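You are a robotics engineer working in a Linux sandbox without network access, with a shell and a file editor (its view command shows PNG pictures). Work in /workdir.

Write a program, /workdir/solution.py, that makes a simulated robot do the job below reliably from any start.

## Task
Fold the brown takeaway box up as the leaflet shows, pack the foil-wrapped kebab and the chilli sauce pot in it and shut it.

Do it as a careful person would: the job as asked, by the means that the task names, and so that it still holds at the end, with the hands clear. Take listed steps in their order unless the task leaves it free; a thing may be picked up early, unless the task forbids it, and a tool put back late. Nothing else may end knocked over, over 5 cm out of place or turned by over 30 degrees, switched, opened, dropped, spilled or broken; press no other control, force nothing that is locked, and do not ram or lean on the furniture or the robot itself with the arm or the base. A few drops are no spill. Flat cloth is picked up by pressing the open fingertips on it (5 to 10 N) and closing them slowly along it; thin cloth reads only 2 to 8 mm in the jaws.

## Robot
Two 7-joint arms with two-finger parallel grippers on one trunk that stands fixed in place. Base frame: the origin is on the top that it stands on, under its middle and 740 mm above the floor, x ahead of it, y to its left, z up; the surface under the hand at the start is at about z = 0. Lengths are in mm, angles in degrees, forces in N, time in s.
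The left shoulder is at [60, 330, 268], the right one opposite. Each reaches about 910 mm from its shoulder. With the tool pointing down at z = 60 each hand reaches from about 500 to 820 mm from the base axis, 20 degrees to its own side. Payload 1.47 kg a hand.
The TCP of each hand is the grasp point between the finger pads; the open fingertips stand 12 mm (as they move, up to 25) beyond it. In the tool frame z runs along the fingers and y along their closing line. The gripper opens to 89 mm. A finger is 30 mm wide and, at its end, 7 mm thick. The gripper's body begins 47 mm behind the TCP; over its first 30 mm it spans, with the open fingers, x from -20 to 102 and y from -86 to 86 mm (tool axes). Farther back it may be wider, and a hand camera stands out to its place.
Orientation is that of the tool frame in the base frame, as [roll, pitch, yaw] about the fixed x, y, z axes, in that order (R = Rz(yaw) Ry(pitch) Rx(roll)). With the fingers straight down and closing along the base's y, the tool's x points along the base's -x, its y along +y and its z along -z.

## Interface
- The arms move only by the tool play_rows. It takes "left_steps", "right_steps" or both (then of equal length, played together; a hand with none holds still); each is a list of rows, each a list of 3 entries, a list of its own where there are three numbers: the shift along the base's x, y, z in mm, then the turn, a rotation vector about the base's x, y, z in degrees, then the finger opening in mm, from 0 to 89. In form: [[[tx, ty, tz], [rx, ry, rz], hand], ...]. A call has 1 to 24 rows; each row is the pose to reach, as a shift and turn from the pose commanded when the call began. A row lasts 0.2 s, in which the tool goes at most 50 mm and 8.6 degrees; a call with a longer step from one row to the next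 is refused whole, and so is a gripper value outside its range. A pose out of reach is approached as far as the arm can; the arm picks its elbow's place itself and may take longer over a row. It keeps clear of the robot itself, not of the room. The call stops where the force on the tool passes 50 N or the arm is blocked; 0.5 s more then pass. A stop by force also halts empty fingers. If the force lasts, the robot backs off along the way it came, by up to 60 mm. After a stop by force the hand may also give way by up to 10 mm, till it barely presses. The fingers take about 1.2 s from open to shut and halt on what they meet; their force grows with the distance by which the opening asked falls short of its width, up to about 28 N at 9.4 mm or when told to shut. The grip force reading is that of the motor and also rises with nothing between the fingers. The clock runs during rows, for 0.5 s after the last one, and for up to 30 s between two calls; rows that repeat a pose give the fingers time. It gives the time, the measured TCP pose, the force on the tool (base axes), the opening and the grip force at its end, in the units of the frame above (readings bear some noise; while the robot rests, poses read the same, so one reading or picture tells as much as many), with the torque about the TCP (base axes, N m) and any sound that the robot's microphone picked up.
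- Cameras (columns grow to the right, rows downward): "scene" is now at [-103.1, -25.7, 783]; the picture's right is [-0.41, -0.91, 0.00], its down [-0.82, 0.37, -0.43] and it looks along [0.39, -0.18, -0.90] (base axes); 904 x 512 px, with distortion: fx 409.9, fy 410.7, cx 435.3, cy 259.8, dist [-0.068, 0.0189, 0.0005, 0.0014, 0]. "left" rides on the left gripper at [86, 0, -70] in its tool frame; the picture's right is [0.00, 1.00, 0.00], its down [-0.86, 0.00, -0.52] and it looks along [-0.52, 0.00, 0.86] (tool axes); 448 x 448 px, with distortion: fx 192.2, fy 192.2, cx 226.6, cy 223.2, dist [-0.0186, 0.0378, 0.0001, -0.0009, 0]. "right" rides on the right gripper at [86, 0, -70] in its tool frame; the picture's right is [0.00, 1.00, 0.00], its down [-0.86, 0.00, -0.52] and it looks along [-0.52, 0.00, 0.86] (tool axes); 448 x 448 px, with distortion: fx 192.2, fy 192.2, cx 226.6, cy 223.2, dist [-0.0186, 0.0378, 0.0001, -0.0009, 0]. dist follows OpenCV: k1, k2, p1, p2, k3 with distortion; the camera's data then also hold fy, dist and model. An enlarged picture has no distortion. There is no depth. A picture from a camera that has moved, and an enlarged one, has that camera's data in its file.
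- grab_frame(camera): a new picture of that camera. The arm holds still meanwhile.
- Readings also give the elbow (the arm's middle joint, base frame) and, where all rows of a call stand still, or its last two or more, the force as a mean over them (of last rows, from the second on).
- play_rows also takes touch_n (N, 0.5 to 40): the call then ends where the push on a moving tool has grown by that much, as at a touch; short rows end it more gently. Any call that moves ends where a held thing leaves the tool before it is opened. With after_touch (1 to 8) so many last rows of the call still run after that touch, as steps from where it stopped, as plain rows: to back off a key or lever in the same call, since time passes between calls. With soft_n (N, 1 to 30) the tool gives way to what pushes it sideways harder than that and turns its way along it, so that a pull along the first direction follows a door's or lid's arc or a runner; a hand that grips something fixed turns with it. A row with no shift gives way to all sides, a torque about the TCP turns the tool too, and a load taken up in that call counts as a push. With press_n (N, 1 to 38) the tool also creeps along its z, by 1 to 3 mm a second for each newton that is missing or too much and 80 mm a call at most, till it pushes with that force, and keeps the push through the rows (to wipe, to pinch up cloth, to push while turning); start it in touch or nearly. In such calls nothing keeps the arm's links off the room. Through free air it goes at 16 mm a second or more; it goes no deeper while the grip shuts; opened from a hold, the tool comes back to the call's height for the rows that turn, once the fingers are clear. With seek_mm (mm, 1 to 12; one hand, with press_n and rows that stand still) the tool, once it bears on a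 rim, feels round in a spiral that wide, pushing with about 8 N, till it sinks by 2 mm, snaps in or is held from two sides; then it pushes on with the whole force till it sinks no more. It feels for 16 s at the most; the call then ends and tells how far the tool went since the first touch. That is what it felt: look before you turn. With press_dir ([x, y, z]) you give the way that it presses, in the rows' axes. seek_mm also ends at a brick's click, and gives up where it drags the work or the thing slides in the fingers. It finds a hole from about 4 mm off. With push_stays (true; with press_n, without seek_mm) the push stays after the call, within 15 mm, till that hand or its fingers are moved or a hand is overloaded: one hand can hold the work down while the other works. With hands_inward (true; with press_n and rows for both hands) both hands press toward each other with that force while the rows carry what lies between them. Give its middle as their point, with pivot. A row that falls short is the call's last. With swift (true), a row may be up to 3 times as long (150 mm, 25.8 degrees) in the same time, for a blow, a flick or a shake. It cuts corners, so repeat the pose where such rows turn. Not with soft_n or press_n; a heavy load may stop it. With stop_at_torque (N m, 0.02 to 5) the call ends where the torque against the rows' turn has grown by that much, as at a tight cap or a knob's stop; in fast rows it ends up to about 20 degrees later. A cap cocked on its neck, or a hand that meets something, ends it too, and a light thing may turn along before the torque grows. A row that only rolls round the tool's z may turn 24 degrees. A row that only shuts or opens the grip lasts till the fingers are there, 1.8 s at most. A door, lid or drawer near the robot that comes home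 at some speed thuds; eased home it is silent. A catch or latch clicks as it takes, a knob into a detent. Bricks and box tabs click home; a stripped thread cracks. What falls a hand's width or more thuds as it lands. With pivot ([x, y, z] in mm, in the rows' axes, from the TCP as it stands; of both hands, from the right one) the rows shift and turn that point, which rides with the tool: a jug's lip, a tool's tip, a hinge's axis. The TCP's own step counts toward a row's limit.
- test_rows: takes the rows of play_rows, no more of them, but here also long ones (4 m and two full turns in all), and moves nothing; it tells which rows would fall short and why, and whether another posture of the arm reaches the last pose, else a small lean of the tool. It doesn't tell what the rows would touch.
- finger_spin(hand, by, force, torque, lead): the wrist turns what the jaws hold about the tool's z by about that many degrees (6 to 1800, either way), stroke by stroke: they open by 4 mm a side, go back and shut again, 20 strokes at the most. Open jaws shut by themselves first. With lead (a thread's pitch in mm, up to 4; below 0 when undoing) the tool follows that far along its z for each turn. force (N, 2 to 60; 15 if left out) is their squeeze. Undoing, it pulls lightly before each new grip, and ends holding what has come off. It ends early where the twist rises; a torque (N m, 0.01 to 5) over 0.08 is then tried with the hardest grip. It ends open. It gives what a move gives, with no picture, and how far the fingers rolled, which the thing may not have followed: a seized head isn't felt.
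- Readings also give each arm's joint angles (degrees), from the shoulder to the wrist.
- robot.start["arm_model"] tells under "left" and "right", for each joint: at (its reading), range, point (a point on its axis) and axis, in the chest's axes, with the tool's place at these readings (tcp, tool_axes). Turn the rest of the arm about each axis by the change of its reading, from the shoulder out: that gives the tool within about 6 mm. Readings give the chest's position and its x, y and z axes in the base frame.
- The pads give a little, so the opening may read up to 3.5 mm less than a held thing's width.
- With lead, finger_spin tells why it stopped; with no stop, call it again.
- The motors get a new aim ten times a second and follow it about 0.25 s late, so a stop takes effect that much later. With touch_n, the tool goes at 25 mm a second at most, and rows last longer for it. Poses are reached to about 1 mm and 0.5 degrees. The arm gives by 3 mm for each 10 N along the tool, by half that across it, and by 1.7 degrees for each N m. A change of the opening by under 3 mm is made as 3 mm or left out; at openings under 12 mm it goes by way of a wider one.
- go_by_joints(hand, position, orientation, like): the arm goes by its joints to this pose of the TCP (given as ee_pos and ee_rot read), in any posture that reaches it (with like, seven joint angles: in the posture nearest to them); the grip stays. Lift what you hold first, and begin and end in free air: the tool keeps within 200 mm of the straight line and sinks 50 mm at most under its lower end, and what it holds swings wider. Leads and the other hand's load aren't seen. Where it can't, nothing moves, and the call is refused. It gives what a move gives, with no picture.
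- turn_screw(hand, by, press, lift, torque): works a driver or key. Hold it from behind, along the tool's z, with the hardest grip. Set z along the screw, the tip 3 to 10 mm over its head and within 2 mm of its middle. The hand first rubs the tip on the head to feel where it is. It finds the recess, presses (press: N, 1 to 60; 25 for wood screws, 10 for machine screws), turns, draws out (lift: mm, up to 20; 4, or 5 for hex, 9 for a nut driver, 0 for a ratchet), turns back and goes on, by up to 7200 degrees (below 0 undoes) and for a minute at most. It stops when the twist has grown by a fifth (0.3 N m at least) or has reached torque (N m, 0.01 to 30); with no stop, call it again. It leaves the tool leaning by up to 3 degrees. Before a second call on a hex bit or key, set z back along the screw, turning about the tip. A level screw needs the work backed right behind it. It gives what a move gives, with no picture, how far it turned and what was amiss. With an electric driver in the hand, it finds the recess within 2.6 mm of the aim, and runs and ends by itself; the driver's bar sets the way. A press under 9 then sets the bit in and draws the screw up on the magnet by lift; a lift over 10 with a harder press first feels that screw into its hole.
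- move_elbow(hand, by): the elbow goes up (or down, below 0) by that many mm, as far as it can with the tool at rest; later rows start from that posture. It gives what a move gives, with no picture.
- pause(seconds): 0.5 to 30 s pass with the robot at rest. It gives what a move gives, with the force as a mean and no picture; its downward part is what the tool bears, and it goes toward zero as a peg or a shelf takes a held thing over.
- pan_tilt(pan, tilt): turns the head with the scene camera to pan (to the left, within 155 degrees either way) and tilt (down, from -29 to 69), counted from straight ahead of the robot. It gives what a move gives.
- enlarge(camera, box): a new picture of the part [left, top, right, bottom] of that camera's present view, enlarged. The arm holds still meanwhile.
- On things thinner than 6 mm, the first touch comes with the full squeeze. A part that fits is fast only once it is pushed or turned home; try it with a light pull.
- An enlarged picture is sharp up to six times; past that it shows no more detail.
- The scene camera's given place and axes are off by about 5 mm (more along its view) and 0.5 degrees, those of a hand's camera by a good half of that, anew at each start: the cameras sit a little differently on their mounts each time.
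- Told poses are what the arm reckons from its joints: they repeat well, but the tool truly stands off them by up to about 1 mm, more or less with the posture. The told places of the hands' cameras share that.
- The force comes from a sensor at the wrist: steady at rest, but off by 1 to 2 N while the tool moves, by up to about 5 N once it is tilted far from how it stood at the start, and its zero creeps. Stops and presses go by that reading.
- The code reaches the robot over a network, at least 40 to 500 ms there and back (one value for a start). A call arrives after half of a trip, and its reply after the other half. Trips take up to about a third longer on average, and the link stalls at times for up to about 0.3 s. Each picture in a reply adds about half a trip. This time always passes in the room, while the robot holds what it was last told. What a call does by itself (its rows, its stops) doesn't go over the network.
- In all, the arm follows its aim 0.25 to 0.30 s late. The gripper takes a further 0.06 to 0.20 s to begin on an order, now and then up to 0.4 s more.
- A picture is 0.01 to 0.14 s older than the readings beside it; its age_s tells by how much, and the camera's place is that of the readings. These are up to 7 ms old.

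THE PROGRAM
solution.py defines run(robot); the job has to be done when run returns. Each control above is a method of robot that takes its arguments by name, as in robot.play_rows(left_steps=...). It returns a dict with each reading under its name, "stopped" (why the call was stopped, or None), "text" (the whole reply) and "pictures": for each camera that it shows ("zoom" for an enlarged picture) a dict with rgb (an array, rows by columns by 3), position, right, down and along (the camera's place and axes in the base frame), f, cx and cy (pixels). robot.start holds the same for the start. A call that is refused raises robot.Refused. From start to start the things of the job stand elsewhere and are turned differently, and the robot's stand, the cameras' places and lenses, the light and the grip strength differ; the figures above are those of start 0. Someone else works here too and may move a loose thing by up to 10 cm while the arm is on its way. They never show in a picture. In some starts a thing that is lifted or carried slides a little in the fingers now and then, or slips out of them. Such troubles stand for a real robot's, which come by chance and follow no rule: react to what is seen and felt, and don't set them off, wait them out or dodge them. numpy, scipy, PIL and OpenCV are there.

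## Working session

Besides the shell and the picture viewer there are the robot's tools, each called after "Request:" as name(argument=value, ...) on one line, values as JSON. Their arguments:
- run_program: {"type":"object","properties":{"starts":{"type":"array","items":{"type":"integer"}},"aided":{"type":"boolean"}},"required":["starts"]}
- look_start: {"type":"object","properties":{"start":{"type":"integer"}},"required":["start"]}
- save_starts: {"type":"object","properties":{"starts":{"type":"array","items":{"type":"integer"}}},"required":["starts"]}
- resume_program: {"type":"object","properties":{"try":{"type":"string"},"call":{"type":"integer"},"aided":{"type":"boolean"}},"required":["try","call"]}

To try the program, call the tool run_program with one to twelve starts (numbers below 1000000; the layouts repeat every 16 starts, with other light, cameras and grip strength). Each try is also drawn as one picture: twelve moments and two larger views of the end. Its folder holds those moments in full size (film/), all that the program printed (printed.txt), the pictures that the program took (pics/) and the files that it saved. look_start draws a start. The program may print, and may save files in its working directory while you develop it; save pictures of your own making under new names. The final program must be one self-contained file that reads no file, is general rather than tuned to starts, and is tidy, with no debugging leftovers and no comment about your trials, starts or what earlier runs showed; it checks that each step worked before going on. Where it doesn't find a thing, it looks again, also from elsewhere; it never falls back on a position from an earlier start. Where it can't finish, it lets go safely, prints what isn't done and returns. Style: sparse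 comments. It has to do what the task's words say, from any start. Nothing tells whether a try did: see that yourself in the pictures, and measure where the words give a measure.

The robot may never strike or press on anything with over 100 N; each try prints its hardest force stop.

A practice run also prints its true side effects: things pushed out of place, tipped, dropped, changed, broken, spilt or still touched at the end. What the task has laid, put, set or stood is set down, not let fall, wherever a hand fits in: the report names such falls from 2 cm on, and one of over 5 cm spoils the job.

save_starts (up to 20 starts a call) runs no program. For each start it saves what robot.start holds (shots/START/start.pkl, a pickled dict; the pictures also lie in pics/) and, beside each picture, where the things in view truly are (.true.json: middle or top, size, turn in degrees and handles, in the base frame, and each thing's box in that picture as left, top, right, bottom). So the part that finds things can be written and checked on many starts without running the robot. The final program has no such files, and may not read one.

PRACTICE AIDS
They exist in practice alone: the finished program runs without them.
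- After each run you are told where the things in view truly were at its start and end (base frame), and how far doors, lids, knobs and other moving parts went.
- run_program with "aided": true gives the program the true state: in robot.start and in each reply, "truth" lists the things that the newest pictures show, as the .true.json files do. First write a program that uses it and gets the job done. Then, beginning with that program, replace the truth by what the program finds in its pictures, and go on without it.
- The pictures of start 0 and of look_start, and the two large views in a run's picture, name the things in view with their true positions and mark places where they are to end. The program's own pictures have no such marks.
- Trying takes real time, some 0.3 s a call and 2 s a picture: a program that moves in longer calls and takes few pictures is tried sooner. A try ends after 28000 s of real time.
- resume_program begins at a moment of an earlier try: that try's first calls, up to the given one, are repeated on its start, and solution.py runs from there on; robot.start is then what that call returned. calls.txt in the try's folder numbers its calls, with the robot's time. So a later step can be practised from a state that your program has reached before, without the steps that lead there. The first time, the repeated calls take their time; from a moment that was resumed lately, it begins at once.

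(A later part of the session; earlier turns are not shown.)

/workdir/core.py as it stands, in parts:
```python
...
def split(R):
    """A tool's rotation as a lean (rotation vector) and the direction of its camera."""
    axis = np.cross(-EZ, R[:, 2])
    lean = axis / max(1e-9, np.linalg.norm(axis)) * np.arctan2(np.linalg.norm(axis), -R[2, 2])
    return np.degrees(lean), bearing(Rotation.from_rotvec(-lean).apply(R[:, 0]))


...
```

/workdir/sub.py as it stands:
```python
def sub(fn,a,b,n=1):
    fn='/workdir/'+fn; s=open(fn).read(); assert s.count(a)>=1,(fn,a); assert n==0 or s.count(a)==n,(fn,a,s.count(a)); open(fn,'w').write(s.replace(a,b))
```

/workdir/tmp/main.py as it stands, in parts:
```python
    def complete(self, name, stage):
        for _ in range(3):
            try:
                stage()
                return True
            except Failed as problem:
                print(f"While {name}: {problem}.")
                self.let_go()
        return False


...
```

```bash
cd /workdir && sed -n 288,352p job.py
```

```text
        return balls

    def approach(self, load, onward):
        """Brings a hand over the thing, set for the least troublesome grip. Gives the hand and the poses onward."""
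        b, obstacles, options = self.b, self.obstacles(load), []
        for hand, arm in b.arms.items():
            for yaw, lean in load.grips():
                R = leaning(yaw, lean)
                cost = abs(lean) / 5 + abs(wrap(yaw - arm.outward(load.at))) / 60
                cost += max(0, -SIDE[hand] * load.at[1]) / 10
                cost += sum(trouble(arm, (load.at + EZ * z, R, load.wide), obstacles) for z in (load.z, 100))
                options += [(cost, hand, R, way) for way in onward(hand, yaw, lean)]
        carries = []
        for cost, hand, R, way in cheapest(options, 60):
            poses = self.skim(load, hand, (load.at + EZ * (load.z + 40), R, load.narrow), way, obstacles)
            cost += 2 * max(trouble(b.arms[hand], pose, obstacles, load.spine) for pose in poses[::-2]) + len(poses) / 8
            carries.append((cost, hand, R, way, poses[::-(1 + len(poses) // 18)][::-1]))
        for _, hand, R, way, poses in cheapest(carries, 20):
            rest(b, OTHER[hand], 170 * (SIDE[hand] * load.at[1] < 0))
            descent = [(load.at + EZ * z,) for z in (100, load.z)]
            if b.line_up(hand, (self.aloft(hand, load.at), R, load.wide), *descent, *poses):
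                b.move(hand, descent[0])
                return hand, way
        raise Failed(f"the {load.name} is out of reach")

    def pick(self, load, onward):
        b, load.ruled_out = self.b, []
        for _ in range(5):
            hand, way = self.approach(load, onward)
            at, yaw = load.at, load.yaw
            b.call("pause", seconds=0.5)
            lost = self.spot([self.eyes.look(hand)], [load])
            turn = wrap(2 * (load.yaw - yaw)) / 2 if load is self.kebab else 0
            if lost:
                load.ruled_out.append(at)
            elif np.linalg.norm(load.at - at) < 20 and abs(turn) < 15:
                if self.close_on(hand, load, rot(EZ, turn) @ b.pose(hand)[1]):
                    return hand, way
                lost = True
            self.retire(hand)
            if lost:
                self.find(self.eyes.all_round(), [load])
        raise Failed(f"the {load.name} could not be picked up")

    def close_on(self, hand, load, R):
        b, at = self.b, load.at + EZ * load.z
        b.move(hand, (load.at + EZ * 60, R), (load.at + EZ * 42,))
        if not b.move(hand, (at,), step=4, touch_n=4):
            for opening in np.arange(load.narrow, 23, -3.5):
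                b.move(hand, (at, None, min(opening + 7, b.opening[hand])), (at, None, opening), *[(None,)] * 3, step=5)
                if b.grips(hand):
                    return True
            b.move(hand, (None, None, load.wide), (None,), (None,))
        b.move(hand, (load.at + EZ * 100,))
        return False

    def aloft(self, hand, at):
        """A point near this one, but above the lid, clear of the trunk and well within reach."""
        return np.array([max(at[0], 260), np.clip(at[1], SIDE[hand] * 330 - 560, SIDE[hand] * 330 + 560), 300])

    def retire(self, hand):
        tip = self.b.pose(hand)[0]
        if SIDE[hand] * tip[1] < 200:
            self.b.move(hand, (self.aloft(hand, tip),))
        rest(self.b, hand)
```

```bash
cd /workdir && cat core.py
```

```text
"""Folds the takeaway box, packs the kebab and the chilli sauce pot in it and shuts it. Units: mm, degrees, N."""
from itertools import product

import cv2
import numpy as np
from scipy.optimize import least_squares
from scipy.spatial.transform import Rotation

EX, EY, EZ = np.eye(3)
SIDE = {"left": 1, "right": -1}
OTHER = {"left": "right", "right": "left"}
CARD = 1.8
HALF_X, HALF_Y, WALL, LID = 63.5, 100.5, 60.0, 123.5
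POT_RADIUS, POT_HEIGHT = 23.5, 28.0


def unit(v):
    v = np.asarray(v, float)
    return v / np.linalg.norm(v)


def sin(deg):
    return np.sin(np.radians(deg))


def cos(deg):
    return np.cos(np.radians(deg))


def rot(axis, deg):
    return Rotation.from_rotvec(unit(axis) * np.radians(deg)).as_matrix()


def rotvec(R):
    return np.degrees(Rotation.from_matrix(R).as_rotvec())


def down(camera_yaw):
    """Tool pointing down, its camera towards the given direction."""
    x = np.array([cos(camera_yaw), sin(camera_yaw), 0.0])
    return np.column_stack([x, np.cross(-EZ, x), -EZ])


def bearing(v):
    return np.degrees(np.arctan2(v[1], v[0]))


def wrap(deg):
    return (deg + 180) % 360 - 180


def split(R):
    """A tool's rotation as a lean (rotation vector) and the direction of its camera."""
    axis = np.cross(-EZ, R[:, 2])
    lean = axis / max(1e-9, np.linalg.norm(axis)) * np.arctan2(np.linalg.norm(axis), -R[2, 2])
    return np.degrees(lean), bearing(Rotation.from_rotvec(-lean).apply(R[:, 0]))


def tip_length(opening):
    """How far the fingertips stand beyond the TCP."""
    return -29.9 + np.sqrt(55.2 ** 2 - (opening / 2 - 9.3) ** 2)


class Failed(Exception):
    pass


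class Slipped(Failed):
    pass


class Unreachable(Failed):
    pass


class Arm:
    def __init__(self, model, chest):
        self.at = np.array(model["at"])
        self.points = np.array(model["point"]) + chest
        self.axes = np.array([unit(a) for a in model["axis"]])
        self.tcp = np.array(model["tcp"]) + chest
        self.tool = Rotation.from_matrix(np.array(model["tool_axes"]).T).as_matrix()
        self.shoulder = self.points[0]

    def outward(self, point):
        return bearing(np.asarray(point)[:2] - self.shoulder[:2])

    def forward(self, q):
        R, t, points, axes = np.eye(3), np.zeros(3), [], []
        turns = Rotation.from_rotvec(self.axes * np.radians(q - self.at)[:, None]).as_matrix()
        for point, axis, turn in zip(self.points, self.axes, turns):
            points.append(R @ point + t)
            axes.append(R @ axis)
            t, R = t + R @ (point - turn @ point), R @ turn
        return R @ self.tcp + t, R @ self.tool, np.array(points), np.array(axes)

    def links(self, q):
        """Balls (middle, radius) that fill the arm."""
        tcp, tool, points, axes = self.forward(np.array(q, float))
        chain = [self.shoulder * [1, 1, 0], *points[[1, 2, 3, 5, 6]], tcp - 70 * tool[:, 2]]
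        shoulder = [(self.shoulder + axes[1] * out, radius) for out, radius in ((-60, 72), (0, 88), (60, 72))]
        return shoulder + [(a + (b - a) * k, 70) for a, b in zip(chain, chain[1:])
                           for k in np.linspace(0, 1, 2 + int(np.linalg.norm(b - a) // 45))]

    def bulge(self, start, end):
        """How far the elbow's housing sticks out beside the shoulder on the way between two postures."""
        way = [self.forward(q)[2:] for q in np.linspace(start, end, 12)]
        return max(abs(points[3][1]) + 135 * abs(axes[3][1]) for points, axes in way) - abs(self.shoulder[1])

    def posture(self, p, R, twist=30):
        """Joint angles for a TCP pose with the elbow up. The twist keeps it from sticking out sideways."""
        q = np.array([self.outward(p) * np.sign(self.axes[0][2]) - twist, 0, twist, 120, 0, 50, 0.0])
        for _ in range(80):
            tcp, tool, points, axes = self.forward(q)
            error = np.r_[(p - tcp) / 300, np.radians(rotvec(R @ tool.T)), np.radians(twist - q[2])]
            J = np.vstack([np.cross(axes, tcp - points).T / 300, axes.T, np.eye(7)[2]])
            step = np.linalg.solve(J.T @ J + 1e-4 * np.eye(7), J.T @ error)
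            q += np.degrees(step * min(1, 0.4 / max(1e-9, np.abs(step).max())))
            if np.abs(error).max() < 1e-4:
                break
        q[6] = (q[6] + 180) % 360 - 180
        return q


class Hands:
    """Moves the hands through poses (point between the fingertips, rotation, opening)."""

    def __init__(self, robot):
        self.robot, self.last = robot, robot.start
        chest = np.array(robot.start["chest position"])
        self.arms = {h: Arm(robot.start["arm_model"][h], chest) for h in SIDE}
        self.opening = {h: float(np.clip(round(self.last[h + "_grip_width"]), 0, 89)) for h in SIDE}
        self.aim = {h: self.measured(h) for h in SIDE}
        self.clicks = 0

    def call(self, name, **args):
        try:
            reply = getattr(self.robot, name)(**args)
        except self.robot.Refused as refusal:
            raise Unreachable(f"{name} was refused: {refusal}")
        if "left_ee_pos" in reply:
            self.last = reply
        self.clicks += sum(line.count("click") for line in reply["text"].splitlines() if line.startswith("heard"))
        return reply

    def measured(self, hand):
        R = Rotation.from_euler("xyz", self.last[hand + "_ee_rot"], degrees=True).as_matrix()
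        return np.array(self.last[hand + "_ee_pos"], float), R

    def sync(self, hand):
        self.aim[hand] = self.measured(hand)

    def force(self, hand):
        return np.array(self.last[hand + "_contact_force"], float)

    def width(self, hand):
        return self.last[hand + "_grip_width"]

    def grips(self, hand):
        return self.opening[hand] < 60 and self.width(hand) > self.opening[hand] + (0.8 if self.opening[hand] else 0.3)

    def tip(self, hand):
        p, R = self.measured(hand)
        return p + R[:, 2] * tip_length(self.opening[hand])

    def pose(self, hand):
        p, R = self.aim[hand]
        return p + R[:, 2] * tip_length(self.opening[hand]), R, self.opening[hand]

    def _turn(self, hand, start, end):
        """Lean and camera direction at the start, and their change by the way that the wrist can go."""
        (lean0, yaw0), (lean1, yaw1) = split(start[1]), split(end[1])
        out0, out1 = (self.arms[hand].outward(pose[0]) for pose in (start, end))
        by = wrap(yaw1 - out1) - wrap(yaw0 - out0) + wrap(out1 - out0)
        if abs(by) > 330:
            by = wrap(by)
        return np.r_[lean0[:2], yaw0], np.r_[(lean1 - lean0)[:2], by]

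    def _rows(self, paths, step, turn, start=None):
        now = {h: start or self.pose(h) for h in paths}
        rows = {h: [] for h in paths}
        for i in range(max(map(len, paths.values()))):
            goal = {}
            for h, path in paths.items():
                given = (*path[min(i, len(path) - 1)], None, None)
                goal[h] = [old if new is None else new for old, new in zip(now[h], given)]
            shift = {h: np.asarray(goal[h][0], float) - now[h][0] for h in paths}
            turns = {h: self._turn(h, now[h], goal[h]) for h in paths}
            n = max(1, *(int(np.ceil(max(np.linalg.norm(shift[h]) / step,
                                         (np.hypot(*turns[h][1][:2]) + abs(turns[h][1][2])) / turn) - 1e-3))
                         for h in paths))
            for h in paths:
                for k in np.arange(1, n + 1) / n:
                    a, b, yaw = turns[h][0] + k * turns[h][1]
                    R = Rotation.from_rotvec(np.radians([a, b, 0])).as_matrix() @ down(yaw)
                    opening = now[h][2] + k * (goal[h][2] - now[h][2])
                    rows[h].append((now[h][0] + k * shift[h] - R[:, 2] * tip_length(opening), R, opening))
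                now[h] = (now[h][0] + shift[h], goal[h][1], goal[h][2])
        return rows

    def between(self, hand, start, path):
        """The poses that a hand would pass through."""
        rows = self._rows({hand: path}, 22, 7, start)[hand]
        return [(p + R[:, 2] * tip_length(opening), R, opening) for p, R, opening in rows]

    def play(self, paths, step=30.0, turn=8.0, loaded=False, **options):
        """Plays the paths together. True if a touch that was asked for ended them."""
        rows = self._rows(paths, step, turn)
        while count := len(next(iter(rows.values()))):
            size = int(np.ceil(count / np.ceil(count / min(24, 170 // turn))))
            steps = {h + "_steps": [[(p - self.aim[h][0]).tolist(), rotvec(R @ self.aim[h][1].T).tolist(), float(g)]
                                    for p, R, g in rows[h][:size]] for h in rows}
            reply = self.call("play_rows", **steps, **options)
            stopped, short = reply["stopped"] or "", "out of reach" in reply["text"]
            for h in rows:
                *self.aim[h], self.opening[h] = rows[h][size - 1]
                if stopped or short or "press_n" in options:
                    self.sync(h)
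            if "as was asked" in stopped:
                return True
            if "held thing left" in stopped and loaded:
                raise Slipped("it slipped from the fingers")
            if "held thing left" in stopped and not short:
                size = int(np.argmin([sum(np.linalg.norm(rows[h][i][0] - self.aim[h][0]) +
                                          5 * np.linalg.norm(rotvec(rows[h][i][1] @ self.aim[h][1].T)) for h in rows)
                                      for i in range(size)]))
            elif short:
                raise Unreachable("a pose was out of reach")
            elif stopped:
                raise Failed("the arm " + stopped)
            rows = {h: rows[h][size:] for h in rows}
        return False

    def move(self, hand, *path, **options):
        return self.play({hand: path}, **options)

    def shift(self, hand, by, **options):
        return self.move(hand, (self.pose(hand)[0] + by,), **options)

    def grip(self, hand, opening):
        p, R = self.aim[hand]
        self.move(hand, (p + R[:, 2] * tip_length(opening), None, opening))

    def swing(self, hand, tip, R, opening=None, twist=30):
        """Goes through free air by the joints, keeping the elbow in: a wall may stand close by."""
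        if opening not in (None, self.opening[hand]):
            self.grip(hand, opening)
        arm, now = self.arms[hand], self.last[hand + "_joint angles"]
        p = np.asarray(tip, float) - R[:, 2] * tip_length(self.opening[hand])
        tucked, wanted = arm.posture(p, R), arm.posture(p, R, twist)
        bulges = arm.bulge(now, wanted) > max(148, arm.bulge(now, tucked))
        for q in (tucked, wanted) if bulges else (wanted,):
            reply = self.call("go_by_joints", hand=hand, position=p.tolist(), like=q.tolist(),
                              orientation=Rotation.from_matrix(R).as_euler("xyz", degrees=True).tolist())
            self.sync(hand)
            if reply["stopped"]:
                raise Failed("the arm " + reply["stopped"])

    def line_up(self, hand, first, *path):
        """Swings to the first pose, and tells whether the arm could follow the path from there."""
        try:
            self.swing(hand, *first)
        except Unreachable:
            return False
        (start, tool), turn, steps = self.aim[hand], np.zeros(3), []
        for p, R, opening in self._rows({hand: path}, 400, 70)[hand]:
            short = rotvec(R @ tool.T)
            long = short * (1 - 360 / max(1e-9, np.linalg.norm(short)))
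            turn = min(short, long, key=lambda option: np.linalg.norm(option - turn))
            steps.append([(p - start).tolist(), turn.tolist(), float(opening)])
        return "every row is in reach" in self.call("test_rows", **{hand + "_steps": steps[:24]})["text"]

    def press(self, hand, newtons, direction=-EZ, stays=False, **extra):
        if stays:
            extra["push_stays"] = True
        self.move(hand, *[(None,)] * 4, press_n=newtons, press_dir=unit(direction).tolist(), **extra)

    def touch(self, hand, by, newtons=1.5, step=1.5):
        return self.shift(hand, by, touch_n=newtons, step=step)

    def leave(self, hand, by):
        """Backs out of a contact, after which the aim and the reading agree again."""
        self.shift(hand, by, step=10)
        self.sync(hand)


class Frame:
    """The box's frame: x towards its front wall, y along its length."""

    def __init__(self, x, y, heading):
        self.origin, self.heading, self.R = np.array([x, y, 0.0]), heading, rot(EZ, heading)

    def at(self, x, y, z):
        return self.origin + self.R @ np.array([x, y, z], float)

    def world(self, points):
        return self.origin + np.asarray(points) @ self.R.T

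    def local(self, point):
        return (np.asarray(point) - self.origin) @ self.R

    def near(self, other, mm, degrees):
        return np.linalg.norm(self.origin - other.origin) < mm and abs(wrap(self.heading - other.heading)) < degrees

    def side(self, hand):
        """The sign of y on this hand's side of the box."""
        return SIDE[hand] * (1 if cos(self.heading) > 0 else -1)

    def tool(self, camera_yaw, lean_x=0.0, lean_y=0.0):
        """Tool pointing down, with the wrist leaning towards the box's x and y by so many degrees."""
        lean = Rotation.from_rotvec(np.radians([-lean_y, lean_x, 0.0])).as_matrix()
        return self.R @ lean @ down(camera_yaw)
```

```bash
cd /workdir && python3 - <<'E'
from sub import sub
sub('main.py',"except Failed as problem:","except (Failed, ValueError, IndexError) as problem:")
E
./mk.py final && tail -22 solution.py && wc solution.py && grep -n "open(\|pickle\|truth" solution.py
```

```text
        self.confirm(views, "the lid sprang open", {"lid": 50, "tuck": 43}, {"lid": 70, "tuck": 60})
        if not 53 < height < 63:
            raise Failed("the lid did not go right down")

    def complete(self, name, stage):
        for _ in range(3):
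            try:
                stage()
                return True
            except (Failed, ValueError, IndexError) as problem:
                print(f"While {name}: {problem}.")
                self.let_go()
        return False


def run(robot):
    job = Job(robot)
    stages = job.stages()
    while stages and job.complete(*stages[0]):
        del stages[0]
    if stages:
        print("Not done: " + ", ".join(name for name, _ in stages) + ".")
 1689 10139 79311 solution.py
```

Request:
run_program(starts=[55,56,57,61,62,64], aided=false)

```text
start 55: the program ran to its end; ended at 834 s after 389 calls; force stops 0; side effects: none; picture: runs/072_start55/film.png
truly, at the start (base frame, mm): brown takeaway box middle [222.0, 207.0, 1.0], turned 99.0 degrees; foil-wrapped kebab middle [171.0, -240.0, 15.0], turned -18.0 degrees; brown takeaway box inside top [218.0, 206.0, 2.0], turned 99.0 degrees; chilli sauce pot middle [156.0, 563.0, 14.0], turned -7.0 degrees; pickle pot middle [85.0, 490.0, 14.0], turned 90.0 degrees; brown takeaway box left front ear middle [332.0, 96.0, 1.0], turned to -0.0 degrees (shut 90.0, open 0.0); brown takeaway box left wall top middle [247.0, 46.0, 1.0], turned to 0.0 degrees (shut 90.0, open 0.0); brown takeaway box left inner wall middle [252.0, 14.0, 1.0], turned to 0.0 degrees (shut 90.0, open 0.0); brown takeaway box left outer wall middle [242.0, 77.0, 1.0], turned to 0.0 degrees (shut 90.0, open 0.0); brown takeaway box front wall middle [314.0, 221.0, 1.0], turned to 0.0 degrees (shut 90.0, open 0.0); garlic sauce pot middle [285.0, 490.0, 14.0], turned 90.0 degrees; brown takeaway box left back ear middle [150.0, 68.0, 1.0], turned to 0.0 degrees (shut 90.0, open 0.0); brown takeaway box right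 inner wall middle [192.0, 400.0, 1.0], turned to 0.0 degrees (shut 90.0, open 0.0); brown takeaway box right wall top middle [197.0, 368.0, 1.0], turned to 0.0 degrees (shut 90.0, open 0.0); brown takeaway box back wall middle [129.0, 193.0, 1.0], turned to -0.0 degrees (shut 90.0, open 0.0); brown takeaway box right back ear middle [111.0, 318.0, 1.0], turned to 0.0 degrees (shut 90.0, open 0.0)
truly, at the end (base frame, mm): brown takeaway box middle [300.0, 2.0, 1.0], turned -91.0 degrees; garlic sauce pot middle [285.0, 490.0, 14.0], turned 90.0 degrees; brown takeaway box right wall top middle [299.0, -96.0, 61.0], turned to 87.6 degrees (shut 90.0, open 0.0); brown takeaway box left wall top middle [302.0, 101.0, 61.0], turned to 88.0 degrees (shut 90.0, open 0.0); brown takeaway box right outer wall middle [299.0, -99.0, 31.0], turned to 89.6 degrees (shut 90.0, open 0.0); brown takeaway box left outer wall middle [302.0, 103.0, 31.0], turned to 89.6 degrees (shut 90.0, open 0.0); brown takeaway box right lid wing middle [297.0, -89.0, 36.0], turned to 93.0 degrees (shut 90.0, open 0.0); brown takeaway box right inner wall middle [299.0, -93.0, 32.0], turned to 91.7 degrees (shut 90.0, open 0.0); brown takeaway box left lid wing middle [300.0, 94.0, 36.0], turned to 93.3 degrees (shut 90.0, open 0.0); brown takeaway box left inner wall middle [302.0, 98.0, 32.0], turned to 91.3 degrees (shut 90.0, open 0.0); brown takeaway box right front ear middle [263.0, -96.0, 30.0], turned to 89.6 degrees (shut 90.0, open 0.0); brown takeaway box left front ear middle [267.0, 102.0, 30.0], turned to 89.6 degrees (shut 90.0, open 0.0); brown takeaway box lid middle [300.0, 2.0, 59.0], turned to 90.8 degrees (shut 90.0, open 0.0); pickle pot middle [85.0, 490.0, 14.0], turned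 90.0 degrees; brown takeaway box back wall middle [363.0, 1.0, 31.0], turned to 91.1 degrees (shut 90.0, open 0.0)
truly, parts that move: brown takeaway box left front ear turns from 90 (shut) to 0 (open) degrees: -0 at the start, -18.4 to 151.5 on the way, 89.6 at the end; brown takeaway box left wall top turns from 90 (shut) to 0 (open) degrees: 0 at the start, 0 to 103 on the way, 88 at the end; brown takeaway box left inner wall turns from 90 (shut) to 0 (open) degrees: 0 at the start, 0 to 105.6 on the way, 91.3 at the end; brown takeaway box left outer wall turns from 90 (shut) to 0 (open) degrees: 0 at the start, 0 to 90.4 on the way, 89.6 at the end; brown takeaway box front wall turns from 90 (shut) to 0 (open) degrees: 0 at the start, 0 to 148.6 on the way, 89.3 at the end; brown takeaway box left back ear turns from 90 (shut) to 0 (open) degrees: 0 at the start, -27.6 to 152.6 on the way, 89.6 at the end; brown takeaway box right inner wall turns from 90 (shut) to 0 (open) degrees: 0 at the start, 0 to 105.4 on the way, 91.7 at the end; brown takeaway box right wall top turns from 90 (shut) to 0 (open) degrees: 0 at the start, -0.2 to 103 on the way, 87.6 at the end
The chilli sauce pot slipped from the fingers.

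start 56: the program ran to its end; ended at 939 s after 444 calls; force stops 0; side effects: none; picture: runs/072_start56/film.png
truly, at the start (base frame, mm): brown takeaway box middle [217.0, -112.0, 1.0], turned 58.0 degrees; foil-wrapped kebab middle [285.0, -443.0, 15.0], turned 137.0 degrees; brown takeaway box inside top [213.0, -110.0, 2.0], turned 58.0 degrees; chilli sauce pot middle [171.0, 158.0, 14.0], turned -98.0 degrees; brown takeaway box right front ear middle [362.0, -53.0, 1.0], turned to -0.0 degrees (shut 90.0, open 0.0); brown takeaway box right inner wall middle [320.0, 53.0, 1.0], turned to 0.0 degrees (shut 90.0, open 0.0); brown takeaway box right wall top middle [303.0, 26.0, 1.0], turned to 0.0 degrees (shut 90.0, open 0.0); brown takeaway box right outer wall middle [286.0, -1.0, 1.0], turned to 0.0 degrees (shut 90.0, open 0.0); brown takeaway box front wall middle [296.0, -161.0, 1.0], turned to 0.0 degrees (shut 90.0, open 0.0); garlic sauce pot middle [285.0, 190.0, 14.0], turned 90.0 degrees; brown takeaway box right back ear middle [206.0, 44.0, 1.0], turned to 0.0 degrees (shut 90.0, open 0.0); tea strainer middle [15.0, -965.0, 22.0], turned 90.0 degrees; brown takeaway box back wall middle [137.0, -63.0, 1.0], turned to -0.0 degrees (shut 90.0, open 0.0); brown takeaway box left front ear middle [228.0, -268.0, 1.0], turned to -0.0 degrees (shut 90.0, open 0.0); green teapot middle [125.0, -1040.0, 32.0], turned 100.0 degrees; brown takeaway box right lid wing middle [118.0, 85.0, 1.0], turned to 0.0 degrees (shut 90.0, open 0.0)
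truly, at the end (base frame, mm): brown takeaway box middle [299.0, -25.0, 1.0], turned -89.0 degrees; garlic sauce pot middle [285.0, 190.0, 14.0], turned 90.0 degrees; brown takeaway box right wall top middle [300.0, -124.0, 61.0], turned to 87.7 degrees (shut 90.0, open 0.0); brown takeaway box right outer wall middle [300.0, -126.0, 31.0], turned to 89.6 degrees (shut 90.0, open 0.0); brown takeaway box right lid wing middle [298.0, -117.0, 36.0], turned to 93.5 degrees (shut 90.0, open 0.0); brown takeaway box right inner wall middle [300.0, -121.0, 32.0], turned to 91.6 degrees (shut 90.0, open 0.0); brown takeaway box left wall top middle [298.0, 73.0, 61.0], turned to 89.5 degrees (shut 90.0, open 0.0); brown takeaway box right front ear middle [264.0, -124.0, 30.0], turned to 89.6 degrees (shut 90.0, open 0.0); brown takeaway box left outer wall middle [298.0, 76.0, 31.0], turned to 89.6 degrees (shut 90.0, open 0.0); brown takeaway box left lid wing middle [297.0, 66.0, 36.0], turned to 92.8 degrees (shut 90.0, open 0.0); brown takeaway box left inner wall middle [298.0, 70.0, 32.0], turned to 89.9 degrees (shut 90.0, open 0.0); brown takeaway box left front ear middle [262.0, 73.0, 30.0], turned to 89.6 degrees (shut 90.0, open 0.0); brown takeaway box lid middle [299.0, -25.0, 59.0], turned to 91.1 degrees (shut 90.0, open 0.0); brown takeaway box back wall middle [362.0, -25.0, 31.0], turned to 90.7 degrees (shut 90.0, open 0.0); pickle pot middle [85.0, 190.0, 14.0], turned 90.0 degrees
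truly, parts that move: brown takeaway box right front ear turns from 90 (shut) to 0 (open) degrees: -0 at the start, -22.4 to 150.5 on the way, 89.6 at the end; brown takeaway box right inner wall turns from 90 (shut) to 0 (open) degrees: 0 at the start, 0 to 105.3 on the way, 91.6 at the end; brown takeaway box right wall top turns from 90 (shut) to 0 (open) degrees: 0 at the start, 0 to 103.3 on the way, 87.7 at the end; brown takeaway box right outer wall turns from 90 (shut) to 0 (open) degrees: 0 at the start, 0 to 90.5 on the way, 89.6 at the end; brown takeaway box front wall turns from 90 (shut) to 0 (open) degrees: 0 at the start, 0 to 150.1 on the way, 89.4 at the end; brown takeaway box right back ear turns from 90 (shut) to 0 (open) degrees: 0 at the start, -27.6 to 153.6 on the way, 89.6 at the end; brown takeaway box back wall turns from 90 (shut) to 0 (open) degrees: -0 at the start, -1.2 to 152.4 on the way, 90.7 at the end; brown takeaway box left front ear turns from 90 (shut) to 0 (open) degrees: -0 at the start, -22.4 to 150.6 on the way, 89.6 at the end
The kebab slipped from the fingers.
While lifting the front wall: the fingers missed the front wall.
The chilli sauce pot slipped from the fingers.

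start 57: the program ran to its end; ended at 729 s after 319 calls; force stops 0; side effects: none; picture: runs/072_start57/film.png
truly, at the start (base frame, mm): brown takeaway box middle [265.0, -114.0, 1.0], turned 70.0 degrees; foil-wrapped kebab middle [184.0, -478.0, 15.0], turned 14.0 degrees; brown takeaway box inside top [261.0, -112.0, 2.0], turned 70.0 degrees; chilli sauce pot middle [158.0, 138.0, 14.0], turned 15.0 degrees; brown takeaway box right front ear middle [396.0, -27.0, 1.0], turned to -0.0 degrees (shut 90.0, open 0.0); brown takeaway box right outer wall middle [311.0, 9.0, 1.0], turned to 0.0 degrees (shut 90.0, open 0.0); brown takeaway box right wall top middle [322.0, 39.0, 1.0], turned to 0.0 degrees (shut 90.0, open 0.0); brown takeaway box front wall middle [352.0, -146.0, 1.0], turned to 0.0 degrees (shut 90.0, open 0.0); brown takeaway box right inner wall middle [333.0, 69.0, 1.0], turned to 0.0 degrees (shut 90.0, open 0.0); tea strainer middle [15.0, -965.0, 22.0], turned 90.0 degrees; brown takeaway box right back ear middle [223.0, 37.0, 1.0], turned to 0.0 degrees (shut 90.0, open 0.0); brown takeaway box back wall middle [177.0, -81.0, 1.0], turned to -0.0 degrees (shut 90.0, open 0.0); garlic sauce pot middle [285.0, 190.0, 14.0], turned 90.0 degrees; brown takeaway box left front ear middle [307.0, -265.0, 1.0], turned to -0.0 degrees (shut 90.0, open 0.0); brown takeaway box left outer wall middle [219.0, -237.0, 1.0], turned to 0.0 degrees (shut 90.0, open 0.0); green teapot middle [125.0, -1040.0, 32.0], turned 100.0 degrees
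truly, at the end (base frame, mm): brown takeaway box middle [293.0, -24.0, 1.0], turned -89.0 degrees; garlic sauce pot middle [285.0, 190.0, 14.0], turned 90.0 degrees; brown takeaway box right wall top middle [295.0, -123.0, 61.0], turned to 88.8 degrees (shut 90.0, open 0.0); brown takeaway box right outer wall middle [295.0, -125.0, 31.0], turned to 89.6 degrees (shut 90.0, open 0.0); brown takeaway box right lid wing middle [294.0, -116.0, 36.0], turned to 93.2 degrees (shut 90.0, open 0.0); brown takeaway box right inner wall middle [295.0, -120.0, 32.0], turned to 90.6 degrees (shut 90.0, open 0.0); brown takeaway box left wall top middle [290.0, 74.0, 61.0], turned to 89.1 degrees (shut 90.0, open 0.0); brown takeaway box right front ear middle [260.0, -124.0, 30.0], turned to 89.6 degrees (shut 90.0, open 0.0); brown takeaway box left outer wall middle [290.0, 77.0, 31.0], turned to 89.6 degrees (shut 90.0, open 0.0); brown takeaway box left inner wall middle [290.0, 71.0, 32.0], turned to 90.2 degrees (shut 90.0, open 0.0); brown takeaway box left lid wing middle [289.0, 67.0, 36.0], turned to 93.6 degrees (shut 90.0, open 0.0); brown takeaway box left front ear middle [255.0, 73.0, 30.0], turned to 89.6 degrees (shut 90.0, open 0.0); brown takeaway box lid middle [293.0, -24.0, 59.0], turned to 90.9 degrees (shut 90.0, open 0.0); brown takeaway box back wall middle [356.0, -23.0, 31.0], turned to 91.0 degrees (shut 90.0, open 0.0); pickle pot middle [85.0, 190.0, 14.0], turned 90.0 degrees
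truly, parts that move: brown takeaway box right front ear turns from 90 (shut) to 0 (open) degrees: -0 at the start, -20.1 to 149.8 on the way, 89.6 at the end; brown takeaway box right outer wall turns from 90 (shut) to 0 (open) degrees: 0 at the start, 0 to 90.4 on the way, 89.6 at the end; brown takeaway box right wall top turns from 90 (shut) to 0 (open) degrees: 0 at the start, 0 to 103.3 on the way, 88.8 at the end; brown takeaway box front wall turns from 90 (shut) to 0 (open) degrees: 0 at the start, 0 to 149.2 on the way, 89.3 at the end; brown takeaway box right inner wall turns from 90 (shut) to 0 (open) degrees: 0 at the start, 0 to 105.4 on the way, 90.6 at the end; brown takeaway box right back ear turns from 90 (shut) to 0 (open) degrees: 0 at the start, -25.8 to 152.8 on the way, 89.6 at the end; brown takeaway box back wall turns from 90 (shut) to 0 (open) degrees: -0 at the start, -1.1 to 150.9 on the way, 91 at the end; brown takeaway box left front ear turns from 90 (shut) to 0 (open) degrees: -0 at the start, -20.1 to 150.3 on the way, 89.6 at the end

start 61: the program ran to its end; ended at 800 s after 340 calls; force stops 0; side effects: none; picture: runs/072_start61/film.png
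truly, at the start (base frame, mm): brown takeaway box middle [159.0, 113.0, 1.0], turned 81.0 degrees; foil-wrapped kebab middle [184.0, -204.0, 15.0], turned 149.0 degrees; brown takeaway box inside top [155.0, 114.0, 2.0], turned 81.0 degrees; chilli sauce pot middle [178.0, 561.0, 14.0], turned -80.0 degrees; pickle pot middle [35.0, 440.0, 14.0], turned 90.0 degrees; brown takeaway box front wall middle [251.0, 98.0, 1.0], turned to 0.0 degrees (shut 90.0, open 0.0); garlic sauce pot middle [235.0, 440.0, 14.0], turned 90.0 degrees; brown takeaway box left front ear middle [230.0, -26.0, 1.0], turned to -0.0 degrees (shut 90.0, open 0.0); brown takeaway box right front ear middle [270.0, 224.0, 1.0], turned to -0.0 degrees (shut 90.0, open 0.0); brown takeaway box left outer wall middle [138.0, -16.0, 1.0], turned to 0.0 degrees (shut 90.0, open 0.0); brown takeaway box left wall top middle [133.0, -48.0, 1.0], turned to 0.0 degrees (shut 90.0, open 0.0); brown takeaway box right outer wall middle [180.0, 243.0, 1.0], turned to 0.0 degrees (shut 90.0, open 0.0); brown takeaway box left inner wall middle [128.0, -79.0, 1.0], turned to 0.0 degrees (shut 90.0, open 0.0); brown takeaway box right wall top middle [185.0, 274.0, 1.0], turned to 0.0 degrees (shut 90.0, open 0.0); brown takeaway box right inner wall middle [190.0, 306.0, 1.0], turned to 0.0 degrees (shut 90.0, open 0.0); brown takeaway box back wall middle [66.0, 128.0, 1.0], turned to -0.0 degrees (shut 90.0, open 0.0)
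truly, at the end (base frame, mm): garlic sauce pot middle [235.0, 440.0, 14.0], turned 90.0 degrees; brown takeaway box right wall top middle [281.0, -97.0, 61.0], turned to 87.5 degrees (shut 90.0, open 0.0); brown takeaway box left wall top middle [283.0, 100.0, 61.0], turned to 87.5 degrees (shut 90.0, open 0.0); brown takeaway box right outer wall middle [281.0, -100.0, 31.0], turned to 89.6 degrees (shut 90.0, open 0.0); brown takeaway box right lid wing middle [280.0, -90.0, 36.0], turned to 93.2 degrees (shut 90.0, open 0.0); brown takeaway box right inner wall middle [281.0, -94.0, 32.0], turned to 91.8 degrees (shut 90.0, open 0.0); brown takeaway box left outer wall middle [283.0, 102.0, 31.0], turned to 89.6 degrees (shut 90.0, open 0.0); brown takeaway box left inner wall middle [283.0, 97.0, 32.0], turned to 91.8 degrees (shut 90.0, open 0.0); brown takeaway box left lid wing middle [282.0, 92.0, 36.0], turned to 93.9 degrees (shut 90.0, open 0.0); brown takeaway box right front ear middle [245.0, -97.0, 30.0], turned to 89.6 degrees (shut 90.0, open 0.0); brown takeaway box left front ear middle [248.0, 100.0, 30.0], turned to 89.6 degrees (shut 90.0, open 0.0); brown takeaway box lid middle [282.0, 1.0, 59.0], turned to 90.9 degrees (shut 90.0, open 0.0); brown takeaway box back wall middle [345.0, 1.0, 31.0], turned to 91.0 degrees (shut 90.0, open 0.0)
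truly, parts that move: brown takeaway box front wall turns from 90 (shut) to 0 (open) degrees: 0 at the start, 0 to 150 on the way, 89.4 at the end; brown takeaway box left front ear turns from 90 (shut) to 0 (open) degrees: -0 at the start, -22.3 to 151.9 on the way, 89.6 at the end; brown takeaway box right front ear turns from 90 (shut) to 0 (open) degrees: -0 at the start, -22.3 to 151.5 on the way, 89.6 at the end; brown takeaway box left outer wall turns from 90 (shut) to 0 (open) degrees: 0 at the start, 0 to 90.4 on the way, 89.6 at the end; brown takeaway box left wall top turns from 90 (shut) to 0 (open) degrees: 0 at the start, 0 to 103.3 on the way, 87.5 at the end; brown takeaway box right outer wall turns from 90 (shut) to 0 (open) degrees: 0 at the start, -0.8 to 90.4 on the way, 89.6 at the end; brown takeaway box left inner wall turns from 90 (shut) to 0 (open) degrees: 0 at the start, 0 to 105.4 on the way, 91.8 at the end; brown takeaway box right wall top turns from 90 (shut) to 0 (open) degrees: 0 at the start, -0.2 to 102.7 on the way, 87.5 at the end

start 62: the program ran to its end; ended at 829 s after 345 calls; force stops 0; side effects: none; picture: runs/072_start62/film.png
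truly, at the start (base frame, mm): brown takeaway box middle [227.0, 124.0, 1.0], turned 63.0 degrees; foil-wrapped kebab middle [92.0, -166.0, 15.0], turned -64.0 degrees; brown takeaway box inside top [223.0, 126.0, 2.0], turned 63.0 degrees; chilli sauce pot middle [281.0, 561.0, 14.0], turned -18.0 degrees; brown takeaway box front wall middle [310.0, 82.0, 1.0], turned to 0.0 degrees (shut 90.0, open 0.0); brown takeaway box right front ear middle [366.0, 196.0, 1.0], turned to -0.0 degrees (shut 90.0, open 0.0); brown takeaway box left front ear middle [252.0, -30.0, 1.0], turned to -0.0 degrees (shut 90.0, open 0.0); pickle pot middle [85.0, 490.0, 14.0], turned 90.0 degrees; brown takeaway box right outer wall middle [286.0, 241.0, 1.0], turned to 0.0 degrees (shut 90.0, open 0.0); brown takeaway box right wall top middle [300.0, 270.0, 1.0], turned to 0.0 degrees (shut 90.0, open 0.0); brown takeaway box right inner wall middle [314.0, 299.0, 1.0], turned to 0.0 degrees (shut 90.0, open 0.0); brown takeaway box left outer wall middle [168.0, 7.0, 1.0], turned to 0.0 degrees (shut 90.0, open 0.0); brown takeaway box left wall top middle [153.0, -22.0, 1.0], turned to 0.0 degrees (shut 90.0, open 0.0); garlic sauce pot middle [285.0, 490.0, 14.0], turned 90.0 degrees; brown takeaway box back wall middle [143.0, 166.0, 1.0], turned to -0.0 degrees (shut 90.0, open 0.0); brown takeaway box right back ear middle [202.0, 279.0, 1.0], turned to 0.0 degrees (shut 90.0, open 0.0)
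truly, at the end (base frame, mm): brown takeaway box middle [297.0, 3.0, 1.0], turned -92.0 degrees; garlic sauce pot middle [285.0, 490.0, 14.0], turned 90.0 degrees; brown takeaway box left wall top middle [300.0, 101.0, 61.0], turned to 87.7 degrees (shut 90.0, open 0.0); brown takeaway box right wall top middle [294.0, -96.0, 61.0], turned to 87.8 degrees (shut 90.0, open 0.0); brown takeaway box right outer wall middle [294.0, -98.0, 31.0], turned to 89.6 degrees (shut 90.0, open 0.0); brown takeaway box left outer wall middle [300.0, 104.0, 31.0], turned to 89.6 degrees (shut 90.0, open 0.0); brown takeaway box right lid wing middle [292.0, -89.0, 36.0], turned to 92.8 degrees (shut 90.0, open 0.0); brown takeaway box right inner wall middle [294.0, -93.0, 32.0], turned to 91.5 degrees (shut 90.0, open 0.0); brown takeaway box left lid wing middle [298.0, 94.0, 36.0], turned to 93.1 degrees (shut 90.0, open 0.0); brown takeaway box left inner wall middle [300.0, 98.0, 32.0], turned to 91.7 degrees (shut 90.0, open 0.0); brown takeaway box left front ear middle [265.0, 102.0, 30.0], turned to 89.6 degrees (shut 90.0, open 0.0); brown takeaway box right front ear middle [258.0, -95.0, 30.0], turned to 89.6 degrees (shut 90.0, open 0.0); brown takeaway box lid middle [297.0, 3.0, 59.0], turned to 90.9 degrees (shut 90.0, open 0.0); pickle pot middle [85.0, 490.0, 14.0], turned 90.0 degrees; brown takeaway box back wall middle [360.0, 1.0, 31.0], turned to 91.0 degrees (shut 90.0, open 0.0)
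truly, parts that move: brown takeaway box front wall turns from 90 (shut) to 0 (open) degrees: 0 at the start, -0.1 to 149.8 on the way, 89.4 at the end; brown takeaway box right front ear turns from 90 (shut) to 0 (open) degrees: -0 at the start, -21.8 to 149.2 on the way, 89.6 at the end; brown takeaway box left front ear turns from 90 (shut) to 0 (open) degrees: -0 at the start, -21.8 to 151 on the way, 89.6 at the end; brown takeaway box right outer wall turns from 90 (shut) to 0 (open) degrees: 0 at the start, -1.8 to 90.4 on the way, 89.6 at the end; brown takeaway box right wall top turns from 90 (shut) to 0 (open) degrees: 0 at the start, -0.2 to 102.2 on the way, 87.8 at the end; brown takeaway box right inner wall turns from 90 (shut) to 0 (open) degrees: 0 at the start, 0 to 105.6 on the way, 91.5 at the end; brown takeaway box left outer wall turns from 90 (shut) to 0 (open) degrees: 0 at the start, -0.1 to 90.4 on the way, 89.6 at the end; brown takeaway box left wall top turns from 90 (shut) to 0 (open) degrees: 0 at the start, 0 to 103.3 on the way, 87.7 at the end

start 64: the program ran to its end; ended at 720 s after 316 calls; force stops 0; side effects: none; picture: runs/072_start64/film.png
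truly, at the start (base frame, mm): brown takeaway box middle [226.0, -112.0, 1.0], turned 112.0 degrees; foil-wrapped kebab middle [216.0, -458.0, 15.0], turned -158.0 degrees; brown takeaway box inside top [222.0, -114.0, 2.0], turned 112.0 degrees; chilli sauce pot middle [33.0, 112.0, 14.0], turned 53.0 degrees; brown takeaway box front wall middle [313.0, -78.0, 1.0], turned to 0.0 degrees (shut 90.0, open 0.0); tea strainer middle [15.0, -965.0, 22.0], turned 90.0 degrees; brown takeaway box left front ear middle [358.0, -196.0, 1.0], turned to -0.0 degrees (shut 90.0, open 0.0); brown takeaway box right front ear middle [265.0, 39.0, 1.0], turned to -0.0 degrees (shut 90.0, open 0.0); garlic sauce pot middle [285.0, 190.0, 14.0], turned 90.0 degrees; green teapot middle [125.0, -1040.0, 32.0], turned 100.0 degrees; samovar leaflet middle [-194.0, -1010.0, 133.0], turned 90.0 degrees; brown takeaway box left outer wall middle [274.0, -234.0, 1.0], turned to 0.0 degrees (shut 90.0, open 0.0); brown takeaway box right outer wall middle [178.0, 10.0, 1.0], turned to 0.0 degrees (shut 90.0, open 0.0); brown takeaway box left wall top middle [286.0, -264.0, 1.0], turned to 0.0 degrees (shut 90.0, open 0.0); brown takeaway box right wall top middle [166.0, 40.0, 1.0], turned to 0.0 degrees (shut 90.0, open 0.0)
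truly, at the end (base frame, mm): brown takeaway box middle [293.0, -25.0, 1.0], turned -89.0 degrees; garlic sauce pot middle [285.0, 190.0, 14.0], turned 90.0 degrees; brown takeaway box right wall top middle [295.0, -124.0, 61.0], turned to 88.2 degrees (shut 90.0, open 0.0); brown takeaway box right outer wall middle [295.0, -126.0, 31.0], turned to 89.6 degrees (shut 90.0, open 0.0); brown takeaway box right lid wing middle [294.0, -116.0, 36.0], turned to 93.9 degrees (shut 90.0, open 0.0); brown takeaway box right inner wall middle [295.0, -121.0, 32.0], turned to 91.1 degrees (shut 90.0, open 0.0); brown takeaway box left wall top middle [291.0, 73.0, 61.0], turned to 89.6 degrees (shut 90.0, open 0.0); brown takeaway box right front ear middle [260.0, -125.0, 30.0], turned to 89.6 degrees (shut 90.0, open 0.0); brown takeaway box left outer wall middle [291.0, 76.0, 31.0], turned to 89.6 degrees (shut 90.0, open 0.0); brown takeaway box left inner wall middle [291.0, 71.0, 32.0], turned to 89.7 degrees (shut 90.0, open 0.0); brown takeaway box left lid wing middle [290.0, 66.0, 36.0], turned to 93.0 degrees (shut 90.0, open 0.0); brown takeaway box left front ear middle [256.0, 73.0, 30.0], turned to 89.6 degrees (shut 90.0, open 0.0); brown takeaway box lid middle [293.0, -25.0, 59.0], turned to 90.9 degrees (shut 90.0, open 0.0); brown takeaway box back wall middle [356.0, -24.0, 31.0], turned to 90.9 degrees (shut 90.0, open 0.0); pickle pot middle [85.0, 190.0, 14.0], turned 90.0 degrees
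truly, parts that move: brown takeaway box front wall turns from 90 (shut) to 0 (open) degrees: 0 at the start, 0 to 150.8 on the way, 89.4 at the end; brown takeaway box left front ear turns from 90 (shut) to 0 (open) degrees: -0 at the start, -24.5 to 152.3 on the way, 89.6 at the end; brown takeaway box right front ear turns from 90 (shut) to 0 (open) degrees: -0 at the start, -24.5 to 151.2 on the way, 89.6 at the end; brown takeaway box left outer wall turns from 90 (shut) to 0 (open) degrees: 0 at the start, -1.4 to 90.4 on the way, 89.6 at the end; brown takeaway box right outer wall turns from 90 (shut) to 0 (open) degrees: 0 at the start, 0 to 90.4 on the way, 89.6 at the end; brown takeaway box left wall top turns from 90 (shut) to 0 (open) degrees: 0 at the start, -0.2 to 103 on the way, 89.6 at the end; brown takeaway box right wall top turns from 90 (shut) to 0 (open) degrees: 0 at the start, 0 to 103.4 on the way, 88.2 at the end; brown takeaway box left inner wall turns from 90 (shut) to 0 (open) degrees: 0 at the start, 0 to 106.3 on the way, 89.7 at the end
```

View /workdir/runs/072_start56/film.png

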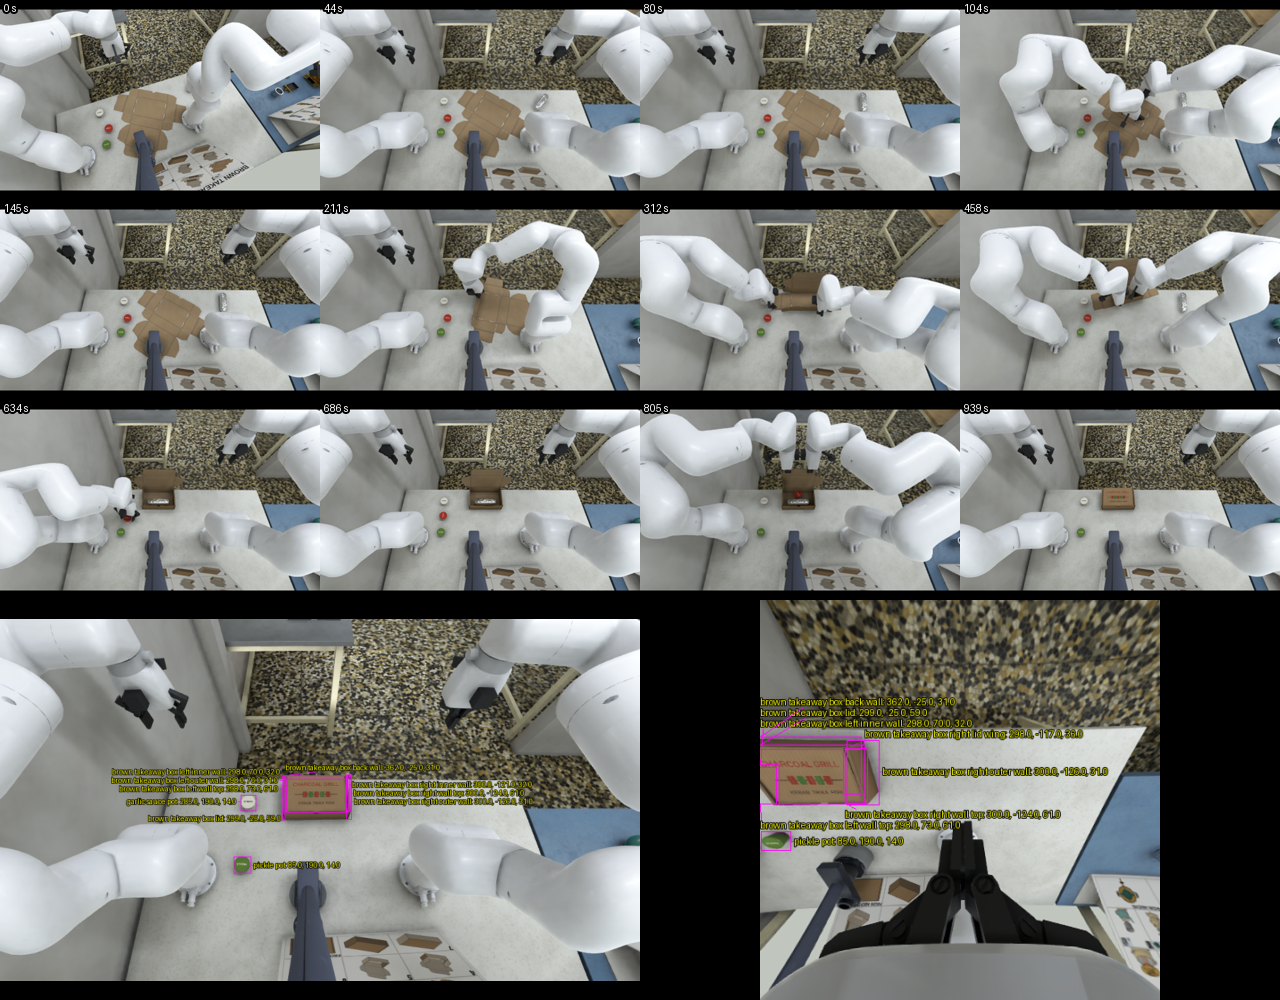

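```bash
cd /workdir; ls runs/072_start56 runs/072_start56/film; ls runs/072_start56/pics | wc -l; ls runs/072_start56/pics | tail -8; for s in 55 56 57 61 62 64; do echo "-- $s"; cat runs/072_start$s/printed.txt; done; head -5 runs/072_start56/calls.txt
```

```text
runs/072_start56:
calls.txt
film
film.png
pics
printed.txt
solution.py

runs/072_start56/film:
00_0s.png
01_44s.png
02_80s.png
03_104s.png
04_145s.png
05_211s.png
06_312s.png
07_458s.png
08_634s.png
09_686s.png
10_805s.png
11_939s.png
230
470_left.json
470_left.png
488_zoom.json
488_zoom.png
489_left.json
489_left.png
490_right.json
490_right.png
-- 55
The chilli sauce pot slipped from the fingers.
-- 56
The kebab slipped from the fingers.
While lifting the front wall: the fingers missed the front wall.
The chilli sauce pot slipped from the fingers.
-- 57
-- 61
-- 62
-- 64
1 1.3 s pan_tilt
2 4.0 s go_by_joints
3 7.5 s go_by_joints
4 7.6 s grab_frame
5 8.8 s enlarge
```

```bash
cd /workdir && cat > chk.py <<'E'
#!/usr/bin/env python3
# chk.py RUNNUMBER : contents before closing and the end, for every start of the run
import sys,glob,re,cv2,numpy as np
tiles=[]
for d in sorted(glob.glob('runs/%s_start*'%sys.argv[1]),key=lambda d:int(d.split('start')[1])):
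    z=sorted(glob.glob(d+'/pics/*_zoom.png'),key=lambda p:int(re.findall(r'(\d+)_zoom',p)[0]))
    col=[]
    for p in (z[-2],z[-1]):
        im=cv2.imread(p); h,w=im.shape[:2]; k=260/max(h,w); im=cv2.resize(im,None,fx=k,fy=k,interpolation=cv2.INTER_AREA)
        t=np.zeros((260,260,3),np.uint8); t[:im.shape[0],:im.shape[1]]=im[:260,:260]; col.append(t)
    t=np.vstack(col); cv2.putText(t,d.split('start')[1],(4,20),0,.7,(0,255,255),2); tiles.append(t)
while len(tiles)%6 and len(tiles)>6: tiles.append(tiles[0]*0)
cv2.imwrite('tmp/chk.png',np.vstack([np.hstack(tiles[i:i+6]) for i in range(0,len(tiles),6)]))
E
chmod +x chk.py; ./chk.py 072
```

```text
(no output)
```

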